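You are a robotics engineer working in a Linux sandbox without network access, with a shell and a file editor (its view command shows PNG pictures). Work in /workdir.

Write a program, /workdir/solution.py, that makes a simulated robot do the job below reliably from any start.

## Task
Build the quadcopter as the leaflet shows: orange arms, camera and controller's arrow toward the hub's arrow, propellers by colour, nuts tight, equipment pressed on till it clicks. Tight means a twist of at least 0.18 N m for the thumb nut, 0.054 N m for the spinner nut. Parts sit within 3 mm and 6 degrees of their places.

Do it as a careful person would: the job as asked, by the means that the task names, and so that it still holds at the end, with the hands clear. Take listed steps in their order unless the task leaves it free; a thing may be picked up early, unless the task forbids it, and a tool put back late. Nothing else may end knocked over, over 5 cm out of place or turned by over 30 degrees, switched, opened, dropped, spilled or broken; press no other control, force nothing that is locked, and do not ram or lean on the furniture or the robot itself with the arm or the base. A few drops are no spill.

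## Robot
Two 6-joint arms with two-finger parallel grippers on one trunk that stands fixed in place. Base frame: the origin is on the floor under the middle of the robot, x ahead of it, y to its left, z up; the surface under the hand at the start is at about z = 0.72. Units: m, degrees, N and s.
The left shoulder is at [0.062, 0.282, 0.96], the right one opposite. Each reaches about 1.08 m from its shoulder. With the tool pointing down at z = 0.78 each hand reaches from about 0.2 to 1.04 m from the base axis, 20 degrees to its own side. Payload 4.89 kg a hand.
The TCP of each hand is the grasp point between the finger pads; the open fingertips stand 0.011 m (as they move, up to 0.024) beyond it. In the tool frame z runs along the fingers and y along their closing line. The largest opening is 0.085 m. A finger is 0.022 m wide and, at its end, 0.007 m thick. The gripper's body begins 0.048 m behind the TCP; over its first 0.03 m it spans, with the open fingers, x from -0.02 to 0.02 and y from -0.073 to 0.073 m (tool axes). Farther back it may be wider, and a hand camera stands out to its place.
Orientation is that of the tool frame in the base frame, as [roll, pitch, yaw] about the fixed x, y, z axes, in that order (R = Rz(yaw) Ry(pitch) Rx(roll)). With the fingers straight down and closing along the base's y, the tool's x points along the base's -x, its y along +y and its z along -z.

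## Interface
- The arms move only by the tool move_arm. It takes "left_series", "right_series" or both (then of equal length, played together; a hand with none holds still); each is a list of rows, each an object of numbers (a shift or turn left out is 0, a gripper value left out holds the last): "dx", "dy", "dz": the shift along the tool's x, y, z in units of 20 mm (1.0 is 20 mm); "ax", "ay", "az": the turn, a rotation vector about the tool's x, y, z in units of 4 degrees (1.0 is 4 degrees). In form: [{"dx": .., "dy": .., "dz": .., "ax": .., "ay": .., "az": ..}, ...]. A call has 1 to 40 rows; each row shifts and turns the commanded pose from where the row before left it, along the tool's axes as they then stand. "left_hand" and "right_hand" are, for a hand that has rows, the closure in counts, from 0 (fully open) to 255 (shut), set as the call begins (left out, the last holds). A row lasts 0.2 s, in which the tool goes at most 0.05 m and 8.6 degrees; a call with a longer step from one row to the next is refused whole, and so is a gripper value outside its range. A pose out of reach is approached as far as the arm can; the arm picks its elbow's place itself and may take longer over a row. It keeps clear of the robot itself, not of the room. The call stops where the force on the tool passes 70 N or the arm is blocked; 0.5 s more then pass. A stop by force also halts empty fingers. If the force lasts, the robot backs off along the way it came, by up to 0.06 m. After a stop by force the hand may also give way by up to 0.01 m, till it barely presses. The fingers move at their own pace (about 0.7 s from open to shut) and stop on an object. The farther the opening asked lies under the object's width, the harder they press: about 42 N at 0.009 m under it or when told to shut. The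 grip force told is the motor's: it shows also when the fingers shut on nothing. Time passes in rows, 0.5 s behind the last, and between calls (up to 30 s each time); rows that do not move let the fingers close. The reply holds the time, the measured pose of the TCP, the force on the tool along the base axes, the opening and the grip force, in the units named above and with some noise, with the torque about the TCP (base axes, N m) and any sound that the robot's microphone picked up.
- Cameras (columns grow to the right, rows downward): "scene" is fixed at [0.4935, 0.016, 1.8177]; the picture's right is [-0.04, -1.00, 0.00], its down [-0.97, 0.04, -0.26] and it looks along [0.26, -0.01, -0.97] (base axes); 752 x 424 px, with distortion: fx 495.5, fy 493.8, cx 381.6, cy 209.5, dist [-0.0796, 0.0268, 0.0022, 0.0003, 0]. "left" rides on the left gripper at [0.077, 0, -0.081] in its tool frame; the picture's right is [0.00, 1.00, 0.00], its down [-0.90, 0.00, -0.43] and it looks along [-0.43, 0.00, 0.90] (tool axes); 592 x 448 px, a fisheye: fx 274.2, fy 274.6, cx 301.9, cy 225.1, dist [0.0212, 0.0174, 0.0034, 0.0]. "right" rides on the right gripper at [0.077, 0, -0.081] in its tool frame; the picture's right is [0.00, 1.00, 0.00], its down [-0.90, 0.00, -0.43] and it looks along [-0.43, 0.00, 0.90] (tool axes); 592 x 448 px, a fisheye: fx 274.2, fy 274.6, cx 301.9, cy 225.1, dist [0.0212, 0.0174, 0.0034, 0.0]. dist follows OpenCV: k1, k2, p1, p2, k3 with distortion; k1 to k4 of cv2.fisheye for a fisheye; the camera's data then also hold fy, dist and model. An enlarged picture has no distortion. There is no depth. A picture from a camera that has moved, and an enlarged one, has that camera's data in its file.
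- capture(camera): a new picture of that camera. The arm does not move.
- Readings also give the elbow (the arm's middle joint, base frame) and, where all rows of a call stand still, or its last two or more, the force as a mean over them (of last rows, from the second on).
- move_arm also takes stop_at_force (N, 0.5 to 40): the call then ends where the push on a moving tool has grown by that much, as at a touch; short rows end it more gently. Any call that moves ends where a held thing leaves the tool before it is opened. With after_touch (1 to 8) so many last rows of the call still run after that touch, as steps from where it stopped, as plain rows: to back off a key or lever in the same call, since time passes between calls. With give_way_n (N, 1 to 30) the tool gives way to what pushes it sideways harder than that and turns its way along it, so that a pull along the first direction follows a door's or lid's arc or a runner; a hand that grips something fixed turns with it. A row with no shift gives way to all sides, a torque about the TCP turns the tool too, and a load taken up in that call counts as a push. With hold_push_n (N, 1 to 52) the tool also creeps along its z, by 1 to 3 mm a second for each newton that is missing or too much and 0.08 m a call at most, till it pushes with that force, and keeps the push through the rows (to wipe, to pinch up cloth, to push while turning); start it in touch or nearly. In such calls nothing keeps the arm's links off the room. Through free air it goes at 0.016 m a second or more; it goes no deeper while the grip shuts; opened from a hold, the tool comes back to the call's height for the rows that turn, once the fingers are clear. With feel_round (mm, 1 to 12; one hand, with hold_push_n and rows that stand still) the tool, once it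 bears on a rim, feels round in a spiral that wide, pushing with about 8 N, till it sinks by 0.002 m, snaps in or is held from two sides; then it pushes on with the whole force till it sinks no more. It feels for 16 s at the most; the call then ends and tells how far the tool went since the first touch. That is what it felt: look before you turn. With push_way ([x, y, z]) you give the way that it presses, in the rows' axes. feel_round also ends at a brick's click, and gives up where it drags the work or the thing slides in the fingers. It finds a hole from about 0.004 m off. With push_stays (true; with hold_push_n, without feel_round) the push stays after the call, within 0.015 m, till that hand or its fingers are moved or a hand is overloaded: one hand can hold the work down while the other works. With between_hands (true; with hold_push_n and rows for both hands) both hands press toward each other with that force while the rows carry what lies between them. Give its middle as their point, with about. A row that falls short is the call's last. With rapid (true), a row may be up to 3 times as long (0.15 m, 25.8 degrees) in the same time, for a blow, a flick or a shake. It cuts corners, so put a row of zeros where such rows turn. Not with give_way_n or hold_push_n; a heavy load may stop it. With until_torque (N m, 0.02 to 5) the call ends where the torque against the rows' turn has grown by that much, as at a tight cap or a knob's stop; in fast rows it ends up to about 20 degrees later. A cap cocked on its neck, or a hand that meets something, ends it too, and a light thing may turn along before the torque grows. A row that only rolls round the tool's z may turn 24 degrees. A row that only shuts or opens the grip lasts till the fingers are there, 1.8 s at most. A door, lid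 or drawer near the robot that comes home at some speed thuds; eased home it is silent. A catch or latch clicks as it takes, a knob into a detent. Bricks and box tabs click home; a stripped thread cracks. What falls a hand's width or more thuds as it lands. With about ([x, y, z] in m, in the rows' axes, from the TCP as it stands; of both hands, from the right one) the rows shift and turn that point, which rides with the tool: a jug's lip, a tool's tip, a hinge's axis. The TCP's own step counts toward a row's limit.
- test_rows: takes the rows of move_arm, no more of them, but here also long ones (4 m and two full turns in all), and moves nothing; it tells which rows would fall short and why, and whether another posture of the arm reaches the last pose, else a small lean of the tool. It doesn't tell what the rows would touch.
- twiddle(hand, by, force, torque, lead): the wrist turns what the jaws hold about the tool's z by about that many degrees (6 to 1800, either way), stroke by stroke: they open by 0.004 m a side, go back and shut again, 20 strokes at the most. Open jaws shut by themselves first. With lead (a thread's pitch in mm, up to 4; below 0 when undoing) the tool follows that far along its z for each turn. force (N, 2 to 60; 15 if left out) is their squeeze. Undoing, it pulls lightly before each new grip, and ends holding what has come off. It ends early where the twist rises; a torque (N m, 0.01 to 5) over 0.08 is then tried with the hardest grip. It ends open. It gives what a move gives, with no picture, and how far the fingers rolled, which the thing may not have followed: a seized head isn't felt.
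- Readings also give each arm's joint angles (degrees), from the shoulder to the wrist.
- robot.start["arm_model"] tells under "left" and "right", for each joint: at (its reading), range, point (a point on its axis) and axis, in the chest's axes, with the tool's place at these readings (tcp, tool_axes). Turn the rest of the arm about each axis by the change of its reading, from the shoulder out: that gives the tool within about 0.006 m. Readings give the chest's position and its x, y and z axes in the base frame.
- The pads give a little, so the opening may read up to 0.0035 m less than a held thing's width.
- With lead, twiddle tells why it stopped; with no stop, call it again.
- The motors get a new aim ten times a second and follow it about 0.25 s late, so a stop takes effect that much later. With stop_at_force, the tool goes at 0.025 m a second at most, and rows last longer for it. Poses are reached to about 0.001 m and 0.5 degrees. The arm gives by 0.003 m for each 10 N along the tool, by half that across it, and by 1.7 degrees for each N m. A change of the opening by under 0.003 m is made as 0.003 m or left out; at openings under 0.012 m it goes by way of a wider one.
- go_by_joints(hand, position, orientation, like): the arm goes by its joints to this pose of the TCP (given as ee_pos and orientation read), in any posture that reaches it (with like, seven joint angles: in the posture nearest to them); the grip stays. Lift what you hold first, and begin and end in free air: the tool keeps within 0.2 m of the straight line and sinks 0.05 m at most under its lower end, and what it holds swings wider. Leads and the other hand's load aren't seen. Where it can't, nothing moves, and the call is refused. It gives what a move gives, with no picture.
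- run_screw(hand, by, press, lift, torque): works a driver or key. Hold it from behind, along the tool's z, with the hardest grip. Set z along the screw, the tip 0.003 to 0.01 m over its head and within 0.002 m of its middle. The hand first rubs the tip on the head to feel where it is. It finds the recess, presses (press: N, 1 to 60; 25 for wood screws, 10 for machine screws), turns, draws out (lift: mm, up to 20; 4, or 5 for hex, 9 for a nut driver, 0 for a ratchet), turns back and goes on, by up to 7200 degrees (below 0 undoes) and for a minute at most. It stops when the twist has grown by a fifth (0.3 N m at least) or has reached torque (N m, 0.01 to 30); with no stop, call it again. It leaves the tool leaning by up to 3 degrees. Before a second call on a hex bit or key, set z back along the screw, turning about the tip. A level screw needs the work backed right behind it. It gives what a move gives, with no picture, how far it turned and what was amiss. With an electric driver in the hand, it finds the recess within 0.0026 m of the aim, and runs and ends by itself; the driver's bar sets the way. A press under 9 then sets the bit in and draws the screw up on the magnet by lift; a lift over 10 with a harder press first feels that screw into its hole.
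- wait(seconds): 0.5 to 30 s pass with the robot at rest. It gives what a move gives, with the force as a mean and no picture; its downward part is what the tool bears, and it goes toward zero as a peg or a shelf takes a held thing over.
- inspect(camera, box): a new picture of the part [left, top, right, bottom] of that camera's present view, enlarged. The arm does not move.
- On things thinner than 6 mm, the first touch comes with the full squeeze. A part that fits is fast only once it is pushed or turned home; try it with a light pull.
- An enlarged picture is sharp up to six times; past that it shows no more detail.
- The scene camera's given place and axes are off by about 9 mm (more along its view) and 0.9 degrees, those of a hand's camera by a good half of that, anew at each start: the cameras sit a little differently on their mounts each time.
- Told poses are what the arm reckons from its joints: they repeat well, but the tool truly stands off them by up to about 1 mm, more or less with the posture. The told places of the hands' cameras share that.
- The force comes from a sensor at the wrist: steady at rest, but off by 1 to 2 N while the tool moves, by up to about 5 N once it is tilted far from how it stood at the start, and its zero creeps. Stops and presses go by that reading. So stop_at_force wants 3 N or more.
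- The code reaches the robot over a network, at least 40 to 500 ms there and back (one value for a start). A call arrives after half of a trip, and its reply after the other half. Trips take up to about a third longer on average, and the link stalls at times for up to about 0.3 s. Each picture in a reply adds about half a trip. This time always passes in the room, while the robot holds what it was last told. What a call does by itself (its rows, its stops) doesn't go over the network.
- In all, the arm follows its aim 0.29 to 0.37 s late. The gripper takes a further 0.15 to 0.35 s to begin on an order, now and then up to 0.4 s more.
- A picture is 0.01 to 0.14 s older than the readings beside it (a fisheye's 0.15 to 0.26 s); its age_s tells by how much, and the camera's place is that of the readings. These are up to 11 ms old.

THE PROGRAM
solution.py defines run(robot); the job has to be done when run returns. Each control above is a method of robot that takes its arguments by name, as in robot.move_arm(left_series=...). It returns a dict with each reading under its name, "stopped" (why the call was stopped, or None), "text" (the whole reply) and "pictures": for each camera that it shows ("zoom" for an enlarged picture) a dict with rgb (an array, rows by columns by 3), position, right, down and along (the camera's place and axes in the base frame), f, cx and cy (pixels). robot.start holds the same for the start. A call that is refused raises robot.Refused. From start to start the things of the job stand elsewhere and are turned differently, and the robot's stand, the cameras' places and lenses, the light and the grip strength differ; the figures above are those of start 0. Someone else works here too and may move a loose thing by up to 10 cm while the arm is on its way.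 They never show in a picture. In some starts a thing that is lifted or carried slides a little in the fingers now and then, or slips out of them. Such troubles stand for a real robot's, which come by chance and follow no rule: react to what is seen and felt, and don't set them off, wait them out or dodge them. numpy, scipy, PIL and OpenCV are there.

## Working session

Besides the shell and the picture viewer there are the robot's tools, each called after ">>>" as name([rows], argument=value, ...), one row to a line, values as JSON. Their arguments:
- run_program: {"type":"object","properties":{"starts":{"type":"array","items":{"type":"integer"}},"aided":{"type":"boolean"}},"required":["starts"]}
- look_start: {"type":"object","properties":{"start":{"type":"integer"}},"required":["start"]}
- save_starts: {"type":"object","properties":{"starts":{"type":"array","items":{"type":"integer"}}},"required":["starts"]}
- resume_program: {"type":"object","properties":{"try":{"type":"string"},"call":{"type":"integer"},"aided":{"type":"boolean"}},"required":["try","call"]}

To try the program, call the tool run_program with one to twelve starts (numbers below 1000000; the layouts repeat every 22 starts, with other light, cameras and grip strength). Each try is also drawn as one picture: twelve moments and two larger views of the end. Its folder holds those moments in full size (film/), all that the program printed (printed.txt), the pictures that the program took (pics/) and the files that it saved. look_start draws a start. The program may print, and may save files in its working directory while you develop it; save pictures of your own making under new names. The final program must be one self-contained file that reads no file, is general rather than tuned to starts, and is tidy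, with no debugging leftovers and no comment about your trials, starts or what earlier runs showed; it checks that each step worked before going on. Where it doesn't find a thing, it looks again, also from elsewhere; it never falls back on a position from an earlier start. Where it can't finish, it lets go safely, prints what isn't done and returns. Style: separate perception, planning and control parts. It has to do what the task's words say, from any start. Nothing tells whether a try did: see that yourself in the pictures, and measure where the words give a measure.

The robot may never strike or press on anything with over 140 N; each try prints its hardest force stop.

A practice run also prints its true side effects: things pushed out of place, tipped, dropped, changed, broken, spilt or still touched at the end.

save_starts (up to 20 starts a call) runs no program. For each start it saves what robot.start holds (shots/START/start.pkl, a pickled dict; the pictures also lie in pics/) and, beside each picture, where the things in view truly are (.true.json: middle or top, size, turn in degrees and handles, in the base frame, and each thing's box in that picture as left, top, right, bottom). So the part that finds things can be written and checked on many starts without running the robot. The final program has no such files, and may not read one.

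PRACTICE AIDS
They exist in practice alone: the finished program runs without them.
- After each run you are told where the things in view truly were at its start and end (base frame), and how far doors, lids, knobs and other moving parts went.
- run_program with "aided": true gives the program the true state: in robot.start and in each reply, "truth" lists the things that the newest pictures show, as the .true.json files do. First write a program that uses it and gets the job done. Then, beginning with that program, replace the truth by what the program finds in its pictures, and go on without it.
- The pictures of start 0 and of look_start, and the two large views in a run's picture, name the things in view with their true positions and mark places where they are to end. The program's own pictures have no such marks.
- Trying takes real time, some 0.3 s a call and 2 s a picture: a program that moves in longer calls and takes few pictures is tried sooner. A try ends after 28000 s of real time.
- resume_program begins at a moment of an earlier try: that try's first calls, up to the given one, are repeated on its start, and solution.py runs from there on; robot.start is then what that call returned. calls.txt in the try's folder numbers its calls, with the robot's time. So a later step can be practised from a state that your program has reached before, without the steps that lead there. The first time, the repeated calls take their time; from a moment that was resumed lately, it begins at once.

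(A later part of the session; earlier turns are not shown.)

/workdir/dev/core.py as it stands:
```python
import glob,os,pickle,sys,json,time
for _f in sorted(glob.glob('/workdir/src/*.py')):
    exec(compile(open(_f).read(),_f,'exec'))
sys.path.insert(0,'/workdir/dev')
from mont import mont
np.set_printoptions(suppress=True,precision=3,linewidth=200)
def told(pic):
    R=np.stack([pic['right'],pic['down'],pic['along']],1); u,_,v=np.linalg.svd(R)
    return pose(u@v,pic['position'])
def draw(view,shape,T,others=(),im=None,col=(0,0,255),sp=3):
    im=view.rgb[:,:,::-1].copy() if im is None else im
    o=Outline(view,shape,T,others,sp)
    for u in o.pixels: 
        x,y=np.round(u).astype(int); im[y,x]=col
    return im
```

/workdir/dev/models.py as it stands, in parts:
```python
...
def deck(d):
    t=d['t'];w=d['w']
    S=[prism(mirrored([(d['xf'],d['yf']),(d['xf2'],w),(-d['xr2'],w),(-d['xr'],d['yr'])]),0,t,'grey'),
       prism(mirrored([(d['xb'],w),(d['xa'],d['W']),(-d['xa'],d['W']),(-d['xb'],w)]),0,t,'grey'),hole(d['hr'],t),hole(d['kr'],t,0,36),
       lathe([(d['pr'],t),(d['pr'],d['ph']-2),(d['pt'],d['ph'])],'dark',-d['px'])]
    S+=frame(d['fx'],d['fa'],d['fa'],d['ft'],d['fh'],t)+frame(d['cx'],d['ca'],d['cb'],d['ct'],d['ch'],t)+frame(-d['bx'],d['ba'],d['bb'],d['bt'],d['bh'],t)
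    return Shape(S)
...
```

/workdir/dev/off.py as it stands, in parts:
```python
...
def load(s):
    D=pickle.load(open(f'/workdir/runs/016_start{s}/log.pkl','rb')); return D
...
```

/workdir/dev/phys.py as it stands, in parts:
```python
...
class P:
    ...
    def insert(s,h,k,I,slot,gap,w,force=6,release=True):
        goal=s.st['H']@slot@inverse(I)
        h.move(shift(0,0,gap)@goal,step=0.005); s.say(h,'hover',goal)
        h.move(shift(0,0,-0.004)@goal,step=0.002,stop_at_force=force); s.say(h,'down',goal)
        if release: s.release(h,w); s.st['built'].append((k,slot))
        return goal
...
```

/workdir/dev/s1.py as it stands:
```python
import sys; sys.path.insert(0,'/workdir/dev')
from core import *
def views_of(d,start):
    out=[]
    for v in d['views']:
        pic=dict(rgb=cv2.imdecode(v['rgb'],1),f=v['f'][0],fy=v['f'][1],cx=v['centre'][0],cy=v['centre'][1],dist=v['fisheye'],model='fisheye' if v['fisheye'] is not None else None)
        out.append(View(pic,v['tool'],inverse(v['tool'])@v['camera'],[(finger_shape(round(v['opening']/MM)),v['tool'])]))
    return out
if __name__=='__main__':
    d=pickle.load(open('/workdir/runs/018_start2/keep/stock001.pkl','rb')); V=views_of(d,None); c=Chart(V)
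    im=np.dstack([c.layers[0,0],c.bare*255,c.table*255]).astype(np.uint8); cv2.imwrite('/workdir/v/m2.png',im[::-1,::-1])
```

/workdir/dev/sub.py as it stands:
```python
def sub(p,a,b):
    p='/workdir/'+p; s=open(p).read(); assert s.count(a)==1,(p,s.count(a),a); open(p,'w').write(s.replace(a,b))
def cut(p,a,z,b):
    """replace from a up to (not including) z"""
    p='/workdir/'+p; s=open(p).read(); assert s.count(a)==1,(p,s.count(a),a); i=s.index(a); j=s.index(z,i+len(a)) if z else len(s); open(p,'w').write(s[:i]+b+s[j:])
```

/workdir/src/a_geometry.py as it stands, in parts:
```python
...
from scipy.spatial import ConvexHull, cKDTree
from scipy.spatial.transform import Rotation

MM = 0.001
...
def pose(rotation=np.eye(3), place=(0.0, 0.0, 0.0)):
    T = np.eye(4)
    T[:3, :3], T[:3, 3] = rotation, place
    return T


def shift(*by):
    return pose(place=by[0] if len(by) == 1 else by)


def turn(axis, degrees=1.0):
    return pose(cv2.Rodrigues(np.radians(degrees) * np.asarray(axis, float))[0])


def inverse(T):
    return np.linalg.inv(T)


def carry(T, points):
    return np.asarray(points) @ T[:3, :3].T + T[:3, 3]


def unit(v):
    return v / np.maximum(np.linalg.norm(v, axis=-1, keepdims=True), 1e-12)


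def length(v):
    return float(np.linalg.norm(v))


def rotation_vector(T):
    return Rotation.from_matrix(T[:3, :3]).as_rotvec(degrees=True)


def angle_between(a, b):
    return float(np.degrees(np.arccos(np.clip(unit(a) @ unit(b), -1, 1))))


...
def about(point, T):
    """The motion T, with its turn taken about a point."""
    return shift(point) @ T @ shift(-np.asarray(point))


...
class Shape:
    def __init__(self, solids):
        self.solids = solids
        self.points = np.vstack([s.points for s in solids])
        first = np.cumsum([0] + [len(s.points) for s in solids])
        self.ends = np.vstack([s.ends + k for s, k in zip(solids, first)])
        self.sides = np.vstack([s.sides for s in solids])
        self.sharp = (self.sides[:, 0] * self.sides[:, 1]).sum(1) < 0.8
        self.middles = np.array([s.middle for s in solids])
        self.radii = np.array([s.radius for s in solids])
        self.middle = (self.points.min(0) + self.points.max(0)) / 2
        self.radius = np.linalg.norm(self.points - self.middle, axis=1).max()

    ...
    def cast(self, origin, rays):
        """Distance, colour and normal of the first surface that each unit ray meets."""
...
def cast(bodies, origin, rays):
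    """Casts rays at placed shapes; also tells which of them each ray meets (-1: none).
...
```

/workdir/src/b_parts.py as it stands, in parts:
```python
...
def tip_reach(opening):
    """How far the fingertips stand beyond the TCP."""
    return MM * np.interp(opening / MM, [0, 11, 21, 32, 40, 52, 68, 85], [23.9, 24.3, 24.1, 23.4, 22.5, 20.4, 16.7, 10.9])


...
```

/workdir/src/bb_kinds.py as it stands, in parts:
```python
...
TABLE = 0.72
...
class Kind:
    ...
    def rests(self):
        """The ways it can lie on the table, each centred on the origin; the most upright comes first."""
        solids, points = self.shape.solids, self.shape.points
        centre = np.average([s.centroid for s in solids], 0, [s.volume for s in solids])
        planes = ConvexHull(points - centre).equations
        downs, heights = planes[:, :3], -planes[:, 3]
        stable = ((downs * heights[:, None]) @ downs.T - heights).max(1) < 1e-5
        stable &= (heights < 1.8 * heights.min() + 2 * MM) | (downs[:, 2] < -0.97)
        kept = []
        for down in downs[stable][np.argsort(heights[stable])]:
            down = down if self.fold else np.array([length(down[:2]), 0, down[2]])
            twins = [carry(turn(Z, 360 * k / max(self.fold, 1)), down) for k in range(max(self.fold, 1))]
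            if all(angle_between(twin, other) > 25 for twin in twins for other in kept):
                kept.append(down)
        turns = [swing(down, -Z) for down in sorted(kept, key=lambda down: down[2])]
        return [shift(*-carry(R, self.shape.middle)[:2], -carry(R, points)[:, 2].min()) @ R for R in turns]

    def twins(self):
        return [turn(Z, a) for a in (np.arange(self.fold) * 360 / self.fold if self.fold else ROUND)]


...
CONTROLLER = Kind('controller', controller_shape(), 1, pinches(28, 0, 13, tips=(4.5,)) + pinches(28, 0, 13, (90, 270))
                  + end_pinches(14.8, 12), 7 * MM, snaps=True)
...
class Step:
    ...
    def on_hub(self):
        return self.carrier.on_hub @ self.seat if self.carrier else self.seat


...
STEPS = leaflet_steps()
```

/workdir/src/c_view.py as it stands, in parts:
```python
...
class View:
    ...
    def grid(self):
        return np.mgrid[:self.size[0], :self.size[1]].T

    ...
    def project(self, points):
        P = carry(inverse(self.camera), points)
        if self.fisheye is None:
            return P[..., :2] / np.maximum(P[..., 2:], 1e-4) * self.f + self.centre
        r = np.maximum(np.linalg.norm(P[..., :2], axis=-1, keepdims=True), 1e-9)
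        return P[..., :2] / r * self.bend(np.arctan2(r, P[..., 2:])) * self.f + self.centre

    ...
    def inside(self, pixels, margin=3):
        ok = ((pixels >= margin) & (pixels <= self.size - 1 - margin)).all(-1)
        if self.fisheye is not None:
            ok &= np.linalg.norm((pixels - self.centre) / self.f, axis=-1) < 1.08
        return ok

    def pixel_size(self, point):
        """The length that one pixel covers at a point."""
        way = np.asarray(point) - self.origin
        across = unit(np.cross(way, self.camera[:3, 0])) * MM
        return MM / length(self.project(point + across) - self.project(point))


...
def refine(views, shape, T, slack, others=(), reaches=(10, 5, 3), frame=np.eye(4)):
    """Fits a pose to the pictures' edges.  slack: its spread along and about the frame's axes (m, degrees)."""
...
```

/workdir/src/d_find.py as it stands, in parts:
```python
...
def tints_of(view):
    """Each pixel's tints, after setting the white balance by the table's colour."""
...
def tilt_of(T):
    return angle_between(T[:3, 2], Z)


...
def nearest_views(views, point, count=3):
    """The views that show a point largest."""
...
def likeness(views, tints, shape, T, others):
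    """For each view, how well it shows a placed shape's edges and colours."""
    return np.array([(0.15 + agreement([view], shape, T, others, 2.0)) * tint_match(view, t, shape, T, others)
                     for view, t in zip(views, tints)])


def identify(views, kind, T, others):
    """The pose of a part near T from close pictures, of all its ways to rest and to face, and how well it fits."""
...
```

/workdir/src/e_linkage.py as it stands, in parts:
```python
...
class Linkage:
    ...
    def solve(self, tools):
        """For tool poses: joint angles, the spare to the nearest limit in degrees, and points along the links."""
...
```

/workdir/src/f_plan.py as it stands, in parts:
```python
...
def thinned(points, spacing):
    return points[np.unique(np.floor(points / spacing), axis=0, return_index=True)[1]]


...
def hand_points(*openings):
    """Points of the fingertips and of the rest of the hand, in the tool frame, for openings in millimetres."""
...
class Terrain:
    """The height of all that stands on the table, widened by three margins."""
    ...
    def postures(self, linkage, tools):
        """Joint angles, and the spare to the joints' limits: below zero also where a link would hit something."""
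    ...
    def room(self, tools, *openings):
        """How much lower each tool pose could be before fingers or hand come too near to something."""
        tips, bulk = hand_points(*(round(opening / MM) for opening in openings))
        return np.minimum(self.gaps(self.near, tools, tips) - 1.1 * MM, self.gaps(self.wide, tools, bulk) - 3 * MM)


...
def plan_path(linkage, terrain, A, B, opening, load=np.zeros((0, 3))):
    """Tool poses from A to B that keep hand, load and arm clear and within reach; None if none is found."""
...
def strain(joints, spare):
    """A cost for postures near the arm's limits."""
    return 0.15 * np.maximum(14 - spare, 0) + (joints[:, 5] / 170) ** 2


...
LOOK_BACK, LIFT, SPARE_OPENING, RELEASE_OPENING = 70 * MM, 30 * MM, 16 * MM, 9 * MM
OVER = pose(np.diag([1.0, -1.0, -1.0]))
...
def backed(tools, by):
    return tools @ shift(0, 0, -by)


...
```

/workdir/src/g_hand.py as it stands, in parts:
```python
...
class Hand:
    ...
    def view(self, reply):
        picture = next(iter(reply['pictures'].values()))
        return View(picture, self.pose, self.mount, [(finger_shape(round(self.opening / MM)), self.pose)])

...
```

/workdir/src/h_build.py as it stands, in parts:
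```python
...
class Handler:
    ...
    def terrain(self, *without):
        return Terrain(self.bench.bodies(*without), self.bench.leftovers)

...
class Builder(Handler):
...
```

View /workdir/runs/019_start8/film.png

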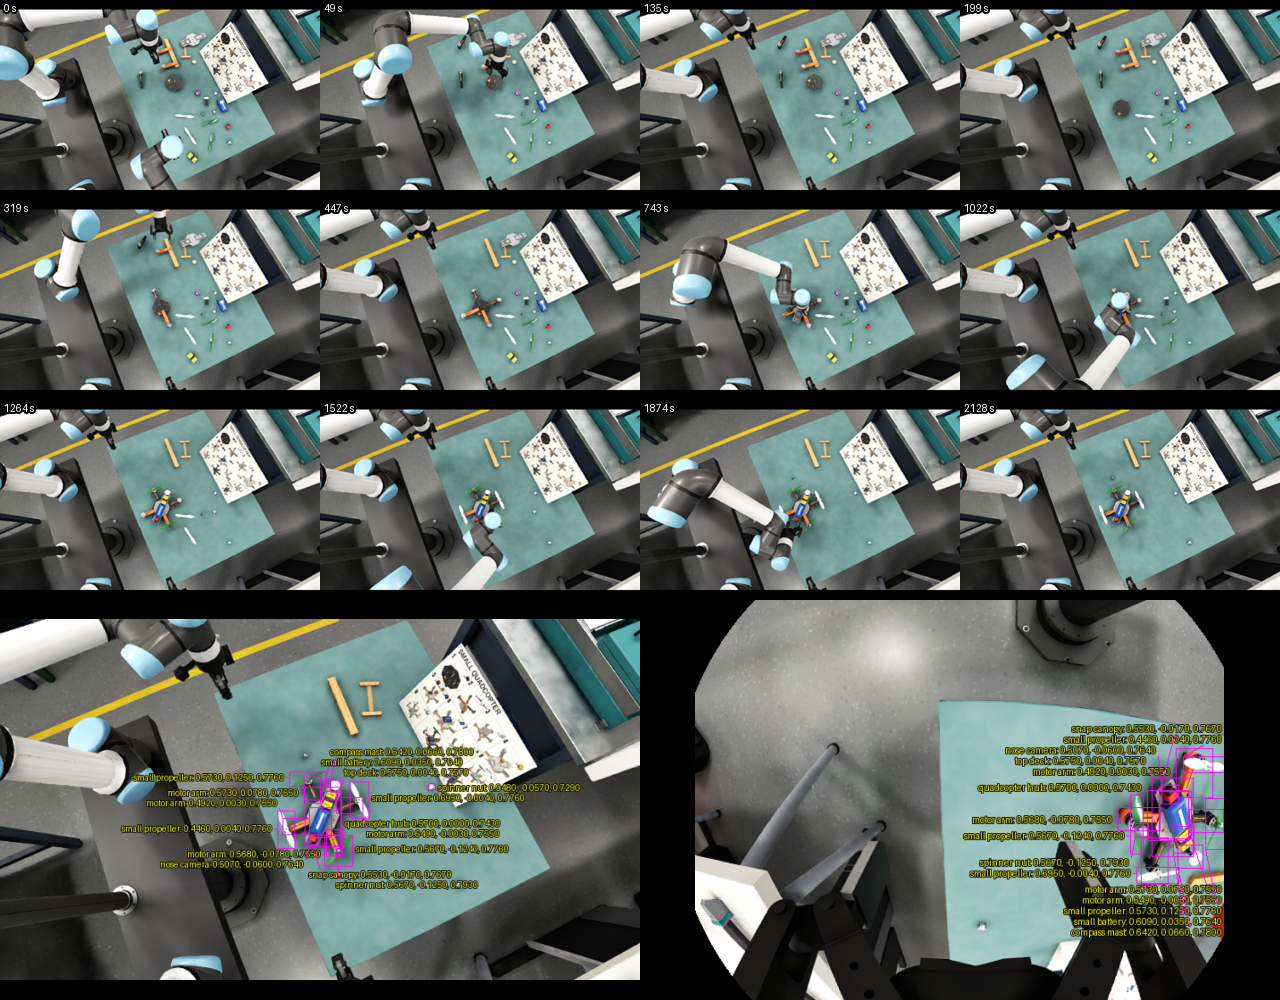

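```bash
cd /workdir && cat >> src/f_plan.py <<'E'


# ======================================================================================
# Planning: a second hand holds the deck while the thumb nut is turned
# ======================================================================================

DECK_WIDTH, SWEEP = 48 * MM, range(-90, 91, 30)


def arm_balls(linkage, tools, opening):
    """Balls that cover a hand and its arm at some tool poses: rows of a centre and a radius."""
    points = thinned(np.vstack(hand_points(round(opening / MM))), 18 * MM)
    hand = np.vstack([carry(tool, points) for tool in tools])
    links = linkage.solve(tools)[2]
    links = np.linspace(links[:, :-1], links[:, 1:], 4, endpoint=True).reshape(-1, 3)
    return np.c_[np.vstack([hand, links]), np.repeat([6 * MM, 62 * MM], [len(hand), len(links)])]


def gap_between(balls, others):
    return (cdist(balls[:, :3], others[:, :3]) - balls[:, 3:] - others[:, 3]).min()


def plan_steadying(deck, on_nut, worker, helper, home, terrain):
    """The helper's grip in the deck's frame, and the worker's pose on the nut that leaves room for it; or None."""
    grips = np.array([shift(x * MM, 0, -MM) @ turn(Y, np.sign(x) * lean) @ turn(Z, spin_by) @ OVER
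                      @ shift(0, 0, -tip_reach(DECK_WIDTH)) for x in (-76, 76) for lean in (30, 42, 54) for spin_by in (0, 180)])
    opening, now, options = DECK_WIDTH + SPARE_OPENING, worker.solve(on_nut)[0][0, 5], []
    for grip in grips:
        tools = np.array([backed(deck @ grip, by) for by in (0, LOOK_BACK)])
        joints, spare = terrain.postures(helper, tools)
        path = plan_path(helper, terrain, home, tools[1], opening) if spare.min() > 3 else None
        if path is None or terrain.room(tools, opening, DECK_WIDTH).min() < 0:
            continue
        there, on_way = arm_balls(helper, tools, opening), arm_balls(helper, path[::3], WIDEST)
        for roll in range(-180, 181, 30):
            sweep = np.array([on_nut @ turn(Z, roll + extra) for extra in SWEEP])
            turned, free = terrain.postures(worker, sweep)
            if free.min() > 2 and abs(abs(turned[:, 5].mean() - now) - abs(roll)) < 5:
                gap = min(gap_between(there, arm_balls(worker, sweep, 35 * MM)),
                          gap_between(on_way, arm_balls(worker, sweep[3:4], 35 * MM)) - 10 * MM)
                cost = strain(joints, spare).max() + strain(turned, free).max() + abs(roll) / 200 - min(gap, 35 * MM) / (5 * MM)
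                options += [(cost, grip, sweep[3])] if gap > 8 * MM else []
    return min(options, key=lambda option: option[0])[1:] if options else None
E
sed -i 's/^from scipy.spatial.transform import Rotation/from scipy.spatial.distance import cdist\nfrom scipy.spatial.transform import Rotation/' src/a_geometry.py
cat > dev/p1.py <<'E'
from off import *
F=pickle.load(open('/workdir/dev/found16.pkl','rb')); st=0
D=load(st); r=type('R',(),dict(start=D['start'],Refused=KeyError)); b=Builder(r); f=F[st]
for x,y in ((.5,0),(.55,-.2),(.62,.1),(.72,-.15),(.78,.2)):
  for side in SIDES:
    out=[]; t0=time.time()
    for yaw in range(0,180,30):
        site=shift(x,y,TABLE)@turn(Z,yaw); terrain=Terrain([(s.kind.shape,site@s.on_hub) for s in STEPS[:6]],np.zeros(CELLS))
        nut=shift(x,y,TABLE+.039+.005+.0238)@DOWN; W=b.hands[side]; H=[h for h in b.hands.values() if h is not W][0]
        p=plan_steadying(site@STEPS[5].on_hub,nut,W.linkage,H.linkage,H.home,terrain)
        if p is None: out.append('   --      '); continue
        tool=site@STEPS[5].on_hub@p[0]; g=gap_between(arm_balls(H.linkage,tool[None],.064),arm_balls(W.linkage,np.array([p[1]@turn(Z,a) for a in SWEEP]),.035))
        out.append('l%.0f%s g%2.0f r%4.0f'%(angle_between(tool[:3,2],-Z),'u' if tool[2,0]>0 else 'd',g*1000,rotation_vector(inverse(nut)@p[1])[2]))
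    print(x,y,side[0],' | '.join(out),'t%.1f'%((time.time()-t0)/6),flush=True)
print(b.hands['left'].linkage.limits)
E
cd dev && python3 p1.py
```

```text
0.5 0 l    --       |    --       |    --       |    --       |    --       |    --       t0.1
0.5 0 r    --       |    --       |    --       |    --       |    --       |    --       t0.1
0.55 -0.2 l    --       |    --       |    --       |    --       |    --       |    --       t0.1
0.55 -0.2 r    --       |    --       |    --       |    --       |    --       |    --       t0.1
0.62 0.1 l    --       |    --       |    --       |    --       |    --       |    --       t0.1
0.62 0.1 r    --       |    --       |    --       |    --       |    --       |    --       t0.1
0.72 -0.15 l    --       |    --       |    --       |    --       |    --       |    --       t0.1
0.72 -0.15 r    --       |    --       |    --       |    --       |    --       |    --       t0.1
0.78 0.2 l    --       |    --       |    --       |    --       |    --       |    --       t0.1
0.78 0.2 r    --       |    --       |    --       |    --       |    --       |    --       t0.1
[[-170.  170.]
 [ -95.  112.]
 [   2.  164.]
 [ -66.  273.]
 [-170.  170.]
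 [-175.  175.]]
```

```bash
cd /workdir && cat > dev/p2.py <<'E'
from off import *
D=load(0); r=type('R',(),dict(start=D['start'],Refused=KeyError)); b=Builder(r)
x,y=.6,0; site=shift(x,y,TABLE)@turn(Z,90); terrain=Terrain([(s.kind.shape,site@s.on_hub) for s in STEPS[:6]],np.zeros(CELLS)); deck=site@STEPS[5].on_hub
W,H=b.hands['right'],b.hands['left']; nut=shift(x,y,TABLE+.039+.005+.0238)@DOWN
print(W.linkage.solve(nut)[2][0])
for lean in (30,42,54):
  for sp in (0,180):
    grip=shift(.076,0,-MM)@turn(Y,lean)@turn(Z,sp)@OVER@shift(0,0,-tip_reach(.048)); tools=np.array([backed(deck@grip,by) for by in (0,LOOK_BACK)])
    j,s=terrain.postures(H.linkage,tools); A=arm_balls(H.linkage,tools,.064)
    print(lean,sp,j[0].round(),s,H.linkage.solve(tools)[1],terrain.room(tools,.064,.048),plan_path(H.linkage,terrain,H.home,tools[1],.064) is not None,[round(1000*gap_between(A,arm_balls(W.linkage,(nut@turn(Z,a))[None],.035))) for a in range(-180,180,45)])
print(H.linkage.solve(tools[0])[2][0])
E
cd dev && python3 p2.py
```

```text
[[ 0.302 -0.291  1.285]
 [ 0.434 -0.225  1.158]
 [ 0.567 -0.158  1.03 ]
 [ 0.511 -0.045  1.03 ]
 [ 0.6   -0.     1.03 ]]
30 0 [  8.  37. 111. 152.  60. -81.] [35.202 34.036] [35.202 34.036] [-0.011  0.082] True [17, 22, 16, 22, 17, 21, -8, 21]
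30 180 [  8.  37. 111. 152.  60.  99.] [35.208 34.042] [35.208 34.042] [-0.012  0.082] True [-7, -6, -6, -3, -5, -2, -10, -7]
42 0 [  4.  40. 113. 156.  48. -85.] [28.102 28.017] [28.102 28.017] [-0.012  0.072] True [40, 45, 43, 44, 44, 41, -7, 40]
42 180 [  4.  40. 113. 156.  48.  95.] [28.102 28.017] [28.102 28.017] [-0.014  0.072] True [6, 11, 4, 8, 6, 17, -7, 17]
54 0 [ -0.  44. 115. 158.  36. -91.] [16.003 16.487] [16.003 16.487] [-0.014  0.042] True [42, 49, 51, 45, 48, 53, 19, 42]
54 180 [ -0.  44. 115. 158.  36.  89.] [16.003 16.488] [16.003 16.488] [-0.015  0.059] True [33, 38, 32, 36, 33, 41, -5, 37]
[[0.354 0.415 1.267]
 [0.427 0.415 1.085]
 [0.499 0.415 0.903]
 [0.5   0.288 0.903]
 [0.6   0.289 0.903]]
```

```bash
cd /workdir/dev && sed -i 's/for s in STEPS\[:6\]/for s in STEPS[:5]/' p1.py && python3 p1.py
```

```text
0.5 0 l l42d g42 r  30 |    --       | l30d g15 r  90 | l54d g36 r  30 | l42d g38 r  30 | l42d g40 r  30 t0.9
0.5 0 r l42d g38 r -30 | l42d g40 r -30 | l42d g42 r -30 | l54d g38 r -30 | l30d g15 r -90 |    --       t0.8
0.55 -0.2 l    --       |    --       |    --       | l54d g36 r  30 | l42d g38 r  30 | l42d g40 r  30 t0.8
0.55 -0.2 r l54d g19 r   0 | l42d g42 r   0 | l54d g38 r   0 | l54d g38 r -30 | l54d g38 r -60 | l54d g38 r -90 t0.7
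0.62 0.1 l l54d g19 r   0 | l54d g36 r  90 | l54d g36 r  60 | l54d g36 r  30 | l54d g36 r   0 | l54d g19 r  60 t0.7
0.62 0.1 r l54d g19 r -30 | l42d g40 r -30 | l42d g42 r -30 | l54d g38 r -30 | l42d g42 r -90 |    --       t1.0
0.72 -0.15 l l54d g19 r  30 | l54d g36 r  90 | l54d g36 r  60 | l54d g36 r  30 | l42d g38 r  30 | l54d g19 r  30 t0.7
0.72 -0.15 r l54d g19 r   0 |    --       | l54d g38 r   0 | l54d g38 r -30 | l54d g38 r -60 | l54d g38 r -90 t0.5
0.78 0.2 l l54d g19 r   0 | l54d g19 r   0 | l54d g36 r  60 | l54d g36 r  30 |    --       |    --       t0.4
0.78 0.2 r    --       |    --       |    --       |    --       |    --       |    --       t0.2
[[-170.  170.]
 [ -95.  112.]
 [   2.  164.]
 [ -66.  273.]
 [-170.  170.]
 [-175.  175.]]
```

```bash
cd /workdir && cat > /tmp/e.py <<'E'
import sys; sys.path.insert(0,'/workdir/dev')
from sub import *
sub('src/f_plan.py','''    """The helper's grip in the deck's frame, and the worker's pose on the nut that leaves room for it; or None."""
    grips = np.array([shift(x * MM, 0, -MM) @ turn(Y, np.sign(x) * lean) @ turn(Z, spin_by) @ OVER
                      @ shift(0, 0, -tip_reach(DECK_WIDTH)) for x in (-76, 76) for lean in (30, 42, 54) for spin_by in (0, 180)])
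''','''    """The helper's grip in the deck's frame, and the worker's pose on the nut that leaves room for it; or None.

    worker and helper are the arms' linkages.  The terrain holds all but the deck and the nut.
    """
    grips = [turn(Z, end) @ shift(76 * MM, 0, -MM) @ turn(Y, lean) @ turn(Z, roll) @ OVER @ shift(0, 0, -tip_reach(DECK_WIDTH))
             for end in (0, 180) for lean, roll in ((30, 0), (38, 0), (45, 0), (50, 180), (58, 180))]
''')
sub('src/f_plan.py',"np.linspace(links[:, :-1], links[:, 1:], 4, endpoint=True)","np.linspace(links[:, :-1], links[:, 1:], 4)")
E
python3 /tmp/e.py; cd dev; python3 p1.py | head -10
```

```text
0.5 0 l l45d g43 r  30 |    --       | l30d g15 r  90 | l45d g38 r  60 | l58u g39 r  30 | l58u g39 r  30 t0.7
0.5 0 r l45d g38 r -30 | l58u g39 r -30 | l58u g39 r -30 | l45d g43 r -60 | l30d g15 r -90 |    --       t0.6
0.55 -0.2 l    --       |    --       |    --       | l58u g39 r  60 | l58u g39 r  30 | l45d g41 r  30 t0.7
0.55 -0.2 r    --       | l38d g33 r   0 | l58u g39 r -30 | l45d g43 r -60 | l45d g43 r -90 | l45d g20 r -90 t0.6
0.62 0.1 l    --       | l45d g18 r  90 | l45d g38 r  90 | l45d g38 r  60 | l58u g39 r  30 | l38d g33 r   0 t0.6
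0.62 0.1 r    --       | l45d g41 r -30 | l58u g39 r -30 | l58u g39 r -60 | l38d g33 r -90 |    --       t0.9
0.72 -0.15 l    --       | l45d g18 r  90 | l45d g38 r  90 | l58u g39 r  60 | l58u g39 r  30 | l30d g15 r   0 t0.8
0.72 -0.15 r    --       |    --       | l58u g39 r -30 | l45d g43 r -60 | l45d g43 r -90 | l45d g20 r -90 t0.5
0.78 0.2 l    --       |    --       | l45d g18 r  60 | l45d g38 r  60 |    --       |    --       t0.4
0.78 0.2 r    --       |    --       |    --       |    --       |    --       |    --       t0.2
```

```bash
cd /workdir && cat > src/da_stray.py <<'E'


# ======================================================================================
# Perception: a part that has fallen onto the build or against other things
# ======================================================================================

@functools.cache
def skin(kind):
    """Points spread over a part's surface, about its middle, with their normals and tints."""
    shape, draw = kind.shape, np.random.default_rng(0)
    found = []
    for eye in shape.middle + unit(draw.normal(size=(60, 3))):
        rays = unit(draw.uniform(shape.points.min(0), shape.points.max(0), (1500, 3)) - eye)
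        far, colour, normal = shape.cast(eye, rays)
        found.append(np.c_[eye - shape.middle + rays * np.minimum(far, 9)[:, None], normal, TINT_OF[colour]][far < 9])
    found = np.vstack(found)
    found = draw.permutation(found[np.unique(np.floor(found[:, :3] / (2 * MM)), axis=0, return_index=True)[1]])[:260]
    return found[:, :3], found[:, 3:6], found[:, 6].astype(int)


class Clue:
    """How much better each tint suits each pixel of a view than what is known to be there."""

    def __init__(self, view, known):
        self.view, grid = view, view.grid[::2, ::2]
        far, colour, _, _ = cast(known + view.blockers, view.origin, view.rays(grid).reshape(-1, 3))
        tints, expected = np.float32(tints_of(view)[::2, ::2]) / 255, np.eye(len(TINTS), dtype=np.uint8)[TINT_OF[colour]]
        expected = ndimage.maximum_filter(expected.reshape(tints.shape), (3, 3, 1))
        glare = view.rgb[::2, ::2].min(2) > 205
        self.gains = (tints - np.maximum((tints * expected).max(2), 0.3 * glare)[..., None]) * view.inside(grid)[..., None]
        self.far = far.reshape(grid.shape[:2])

    def gain(self, points, tints):
        """What is gained by taking points to have some tints; nothing where they are hidden."""
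        pixels = np.clip(np.int32(self.view.project(points) / 2 + 0.5), 0, np.subtract(self.far.shape[::-1], 1))
        rows, columns = pixels[..., 1], pixels[..., 0]
        shown = np.linalg.norm(points - self.view.origin, axis=-1) < self.far[rows, columns] + MM
        return self.gains[rows, columns, tints] * shown

    def weigh(self, kind, turns, middles):
        points, normals, tints = skin(kind)
        sight = unit(self.view.origin - middles)[:, None] @ turns
        return (self.gain(points @ turns.transpose(0, 2, 1) + middles[:, None], tints) * np.maximum(sight[:, 0] @ normals.T, 0)).sum(1)


def locate(views, kind, near, reach, known):
    """The pose of a part that lies in any way within reach of a point, and how well it fits."""
    shape, clues, draw = kind.shape, [Clue(view, known) for view in views], np.random.default_rng(0)
    points, _, tints = skin(kind)
    spots = np.moveaxis(np.mgrid[-reach:reach:3 * MM, -reach:reach:3 * MM, 3 * MM:90 * MM:3 * MM], 0, -1) + [*near[:2], TABLE]
    votes = np.max([sum(clue.gain(spots, tint) for clue in clues) for tint in set(tints) if np.mean(tints == tint) > 0.2], 0)
    votes = ndimage.uniform_filter(votes, 3)
    spot = spots.reshape(-1, 3)[votes.argmax()]
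    turns = Rotation.random(5000, random_state=0).as_matrix()
    middles = spot - (turns @ draw.choice(points, len(turns))[..., None])[..., 0]
    for k, spread in enumerate(np.geomspace(1, 0.06, 16)):
        middles[:, 2] = np.maximum(middles[:, 2], TABLE - (turns[:, 2] @ points.T).min(1))
        scores = sum(clue.weigh(kind, turns, middles) for clue in clues)
        best = np.argsort(-scores)[:48] if k == 0 else np.arange(0, len(scores), 24) + scores.reshape(-1, 24).argmax(1)
        best = best[np.argsort(-scores[best])][:max(48 - 4 * k, 6)]
        steps = draw.normal(size=(len(best), 24, 6)) * spread * draw.uniform(0.2, 1, (len(best), 24, 6))
        steps[:, 0] = 0
        steps = steps.reshape(-1, 6)
        turns = Rotation.from_rotvec(0.5 * steps[:, 3:]).as_matrix() @ turns[best].repeat(24, 0)
        middles = middles[best].repeat(24, 0) + (4 * MM + shape.radius / 8) * steps[:, :3]
    found = [refine(views, shape, pose(R, middle) @ shift(-shape.middle), (3 * MM,) * 3 + (8,) * 3, known, (12, 6, 3))
             for R, middle in zip(turns[::24], middles[::24])]
    tints = [tints_of(view) for view in views]
    return max(((T, likeness(views, tints, shape, T, known).mean()) for T in found), key=lambda fit: fit[1])
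E
cat > dev/l1.py <<'E'
from s1 import *
KN={s.kind.name:s.kind for s in STEPS}; seen={}; ims=[]
for f in sorted(glob.glob('/workdir/runs/019_start[79]/keep/id*.pkl')):
    d=pickle.load(open(f,'rb')); k=KN[d['kind']]; key=(k.name,round(tilt_of(d['P'])/45))
    if key in seen: continue
    V=views_of(d,None); O=[(KN[n].shape,Q) for n,Q in d.get('others',[])]; P0,q0=identify(V,k,d['T'],O)
    if q0<.2: continue
    seen[key]=1; t=time.time(); P,q=locate(V,k,carry(P0,k.shape.middle)+[.008,-.005,0],k.shape.radius+.015,O)
    e=min(np.linalg.norm(carry(P@t_,k.shape.points)-carry(P0,k.shape.points),axis=1).max() for t_ in k.twins())
    print(key,'q %.2f vs %.2f'%(q,q0),'mid %.1f'%(1000*length(carry(P,k.shape.middle)-carry(P0,k.shape.middle))),'ax %.0f'%angle_between(P[:3,2],P0[:3,2]),'max %.1f'%(e*1000),'t%.1f'%(time.time()-t),flush=True)
E
cd dev && python3 l1.py
```

```text
('white propeller', 0) q 0.81 vs 0.78 mid 0.2 ax 0 max 0.5 t1.3
('spinner nut', 2) q 0.52 vs 0.46 mid 0.6 ax 3 max 1.8 t1.7
('hub', 0) q 0.27 vs 0.64 mid 0.0 ax 0 max 82.6 t2.1
('orange arm', 0) q 0.71 vs 0.67 mid 0.2 ax 0 max 0.2 t1.8
('black arm', 0) q 0.62 vs 0.59 mid 0.3 ax 0 max 0.4 t2.1
('top deck', 0) q 0.74 vs 0.75 mid 12.1 ax 180 max 96.1 t2.0
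('thumb nut', 0) q 0.51 vs 0.33 mid 0.5 ax 1 max 1.8 t1.5
('camera', 0) q 0.59 vs 0.74 mid 0.3 ax 180 max 30.2 t1.6
('battery', 0) q 0.75 vs 0.74 mid 0.5 ax 0 max 0.6 t1.7
('spinner nut', 4) q 0.21 vs 0.45 mid 1.5 ax 6 max 2.7 t1.2
('controller', 0) q 0.35 vs 0.63 mid 4.4 ax 144 max 38.6 t1.6
('canopy', 0) q 0.69 vs 0.63 mid 0.1 ax 0 max 0.2 t1.6
('mast', 2) q 0.58 vs 0.56 mid 0.5 ax 0 max 2.2 t1.4
('mast', 0) q 0.53 vs 0.45 mid 0.7 ax 0 max 0.8 t1.2
('green propeller', 0) q 0.72 vs 0.64 mid 0.4 ax 0 max 0.6 t1.3
('spinner nut', 0) q 0.17 vs 0.35 mid 1.6 ax 7 max 3.0 t1.6
```

```bash
cd /workdir && cat > /tmp/e.py <<'E'
import sys; sys.path.insert(0,'/workdir/dev')
from sub import *
cut('src/da_stray.py','def locate(',None,'''def likeliest_spot(clues, kind, near, reach):
    """The point near a place that the clues most agree to have one of a kind's main tints."""
    tints = skin(kind)[2]
    spots = np.mgrid[-reach:reach:3 * MM, -reach:reach:3 * MM, 3 * MM:90 * MM:3 * MM].T + [*near[:2], TABLE]
    votes = [sum(clue.gain(spots, tint) for clue in clues) for tint in set(tints) if np.mean(tints == tint) > 0.2]
    return spots.reshape(-1, 3)[ndimage.uniform_filter(np.max(votes, 0), 3).argmax()]


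def locate(views, kind, near, reach, known):
    """The pose of a part that lies in any way within reach of a place, and how well it fits.

    Random poses are bred: in each round the best child of each family has children of its own.
    """
    shape, points, draw, family = kind.shape, skin(kind)[0], np.random.default_rng(0), 24
    clues, tints = [Clue(view, known) for view in views], [tints_of(view) for view in views]
    turns = Rotation.random(96 * family, random_state=0).as_matrix()
    middles = likeliest_spot(clues, kind, near, reach) - (turns @ draw.choice(points, len(turns))[..., None])[..., 0]
    for kept, spread in zip(np.geomspace(96, 6, 22), np.geomspace(1.2, 0.05, 22)):
        middles[:, 2] = np.maximum(middles[:, 2], TABLE - (turns[:, 2] @ points.T).min(1))
        scores = sum(clue.weigh(kind, turns, middles) for clue in clues)
        best = np.arange(0, len(scores), family) + scores.reshape(-1, family).argmax(1)
        parents = best[np.argsort(-scores[best])][:round(kept)].repeat(family)
        steps = spread * draw.normal(size=(len(parents), 6)) * draw.uniform(0.2, 1, (len(parents), 6))
        steps[::family] = 0
        turns = Rotation.from_rotvec(0.5 * steps[:, 3:]).as_matrix() @ turns[parents]
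        middles = middles[parents] + (4 * MM + shape.radius / 8) * steps[:, :3]
    poses = [pose(R, middle) @ shift(-shape.middle) for R, middle in zip(turns[::family], middles[::family])]
    poses += [poses[0] @ about(shape.centroid, turn(axis, 180)) for axis in (X, Y, Z, unit(X + Y), unit(X - Y))]
    poses = [refine(views, shape, T, (3 * MM,) * 3 + (8,) * 3, known, (12, 6, 3)) for T in poses]
    return max(((T, likeness(views, tints, shape, T, known).mean()) for T in poses), key=lambda fit: fit[1])
''')
sub('src/a_geometry.py',"        self.radii = np.array([s.radius for s in solids])\n","        self.radii = np.array([s.radius for s in solids])\n        self.centroid = np.average([s.centroid for s in solids], 0, [s.volume for s in solids])\n")
sub('src/bb_kinds.py','''        solids, points = self.shape.solids, self.shape.points
        centre = np.average([s.centroid for s in solids], 0, [s.volume for s in solids])
        planes = ConvexHull(points - centre).equations''','''        points = self.shape.points
        planes = ConvexHull(points - self.shape.centroid).equations''')
E
python3 /tmp/e.py; cd dev; python3 l1.py; cat > l2.py <<'E'
from s1 import *
KN={s.kind.name:s.kind for s in STEPS}
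d=pickle.load(open('/workdir/runs/019_start7/keep/stock209.pkl','rb')); V=views_of(d,None); B=[(KN[n],T) for n,T in d['built']]
vs=nearest_views(V,B[0][1][:3,3],4); print([round(v.pixel_size(B[0][1][:3,3])*1000,2) for v in vs])
for i in (7,8,10,11,12,14,16,None):
    k,T=B[i] if i else (CONTROLLER,np.eye(4)); O=[(a.shape,P) for j,(a,P) in enumerate(B) if j!=i]+[(KN[n].shape,P) for n,P in d['loose']]
    t=time.time(); P,q=locate(vs,k,B[0][1][:3,3],.18,O); print(k.name,'q %.2f'%q,'mid %.1f'%(1000*length(carry(P,k.shape.middle)-carry(T,k.shape.middle))),'ax %.0f'%angle_between(P[:3,2],T[:3,2]),'t%.1f'%(time.time()-t),flush=True)
O=[(a.shape,P) for a,P in B]+[(KN[n].shape,P) for n,P in d['loose']]
for k in KN.values(): print('none:',k.name,'%.2f'%locate(vs,k,B[0][1][:3,3],.18,O)[1],end='; ',flush=True)
E
python3 l2.py
```

```text
('white propeller', 0) q 0.81 vs 0.78 mid 0.1 ax 0 max 0.4 t1.6
('spinner nut', 2) q 0.52 vs 0.46 mid 0.6 ax 3 max 1.6 t1.5
('hub', 0) q 0.17 vs 0.64 mid 0.4 ax 1 max 119.8 t1.8
('orange arm', 0) q 0.71 vs 0.67 mid 0.2 ax 0 max 0.2 t2.2
('black arm', 0) q 0.62 vs 0.59 mid 0.4 ax 0 max 0.4 t2.3
('top deck', 0) q 0.76 vs 0.75 mid 0.0 ax 0 max 0.1 t2.2
('thumb nut', 0) q 0.51 vs 0.33 mid 0.5 ax 1 max 1.7 t1.6
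('camera', 0) q 0.75 vs 0.74 mid 0.5 ax 0 max 0.5 t1.8
('battery', 0) q 0.75 vs 0.74 mid 0.5 ax 0 max 0.6 t1.7
('spinner nut', 4) q 0.19 vs 0.45 mid 1.2 ax 9 max 2.8 t1.4
('controller', 0) q 0.34 vs 0.63 mid 1.1 ax 12 max 28.8 t1.8
('canopy', 0) q 0.72 vs 0.63 mid 8.1 ax 179 max 48.3 t2.0
('mast', 2) q 0.58 vs 0.56 mid 0.6 ax 0 max 2.2 t1.9
('mast', 0) q 0.53 vs 0.45 mid 0.7 ax 0 max 1.0 t1.9
('green propeller', 0) q 0.72 vs 0.64 mid 0.4 ax 1 max 0.6 t2.2
('spinner nut', 0) q 0.19 vs 0.35 mid 3.3 ax 15 max 6.2 t1.6
[1.31, 1.35, 1.38, 1.59]
camera q 0.59 mid 0.7 ax 10 t4.9
battery q 0.43 mid 1.3 ax 3 t4.4
canopy q 0.63 mid 0.7 ax 2 t5.1
mast q 0.43 mid 1.1 ax 1 t5.4
green propeller q 0.67 mid 2.4 ax 179 t5.0
white propeller q 0.70 mid 0.5 ax 172 t4.2
spinner nut q 0.30 mid 1.9 ax 33 t3.9
controller q 0.12 mid 966.5 ax 35 t5.2
none: hub 0.21; none: orange arm 0.10; none: black arm 0.19; none: top deck 0.28; none: thumb nut 0.02; none: camera 0.13; none: battery 0.13; none: controller 0.12; none: canopy 0.32; none: mast 0.16; none: green propeller 0.22; none: white propeller 0.24; none: spinner nut 0.17; 
```

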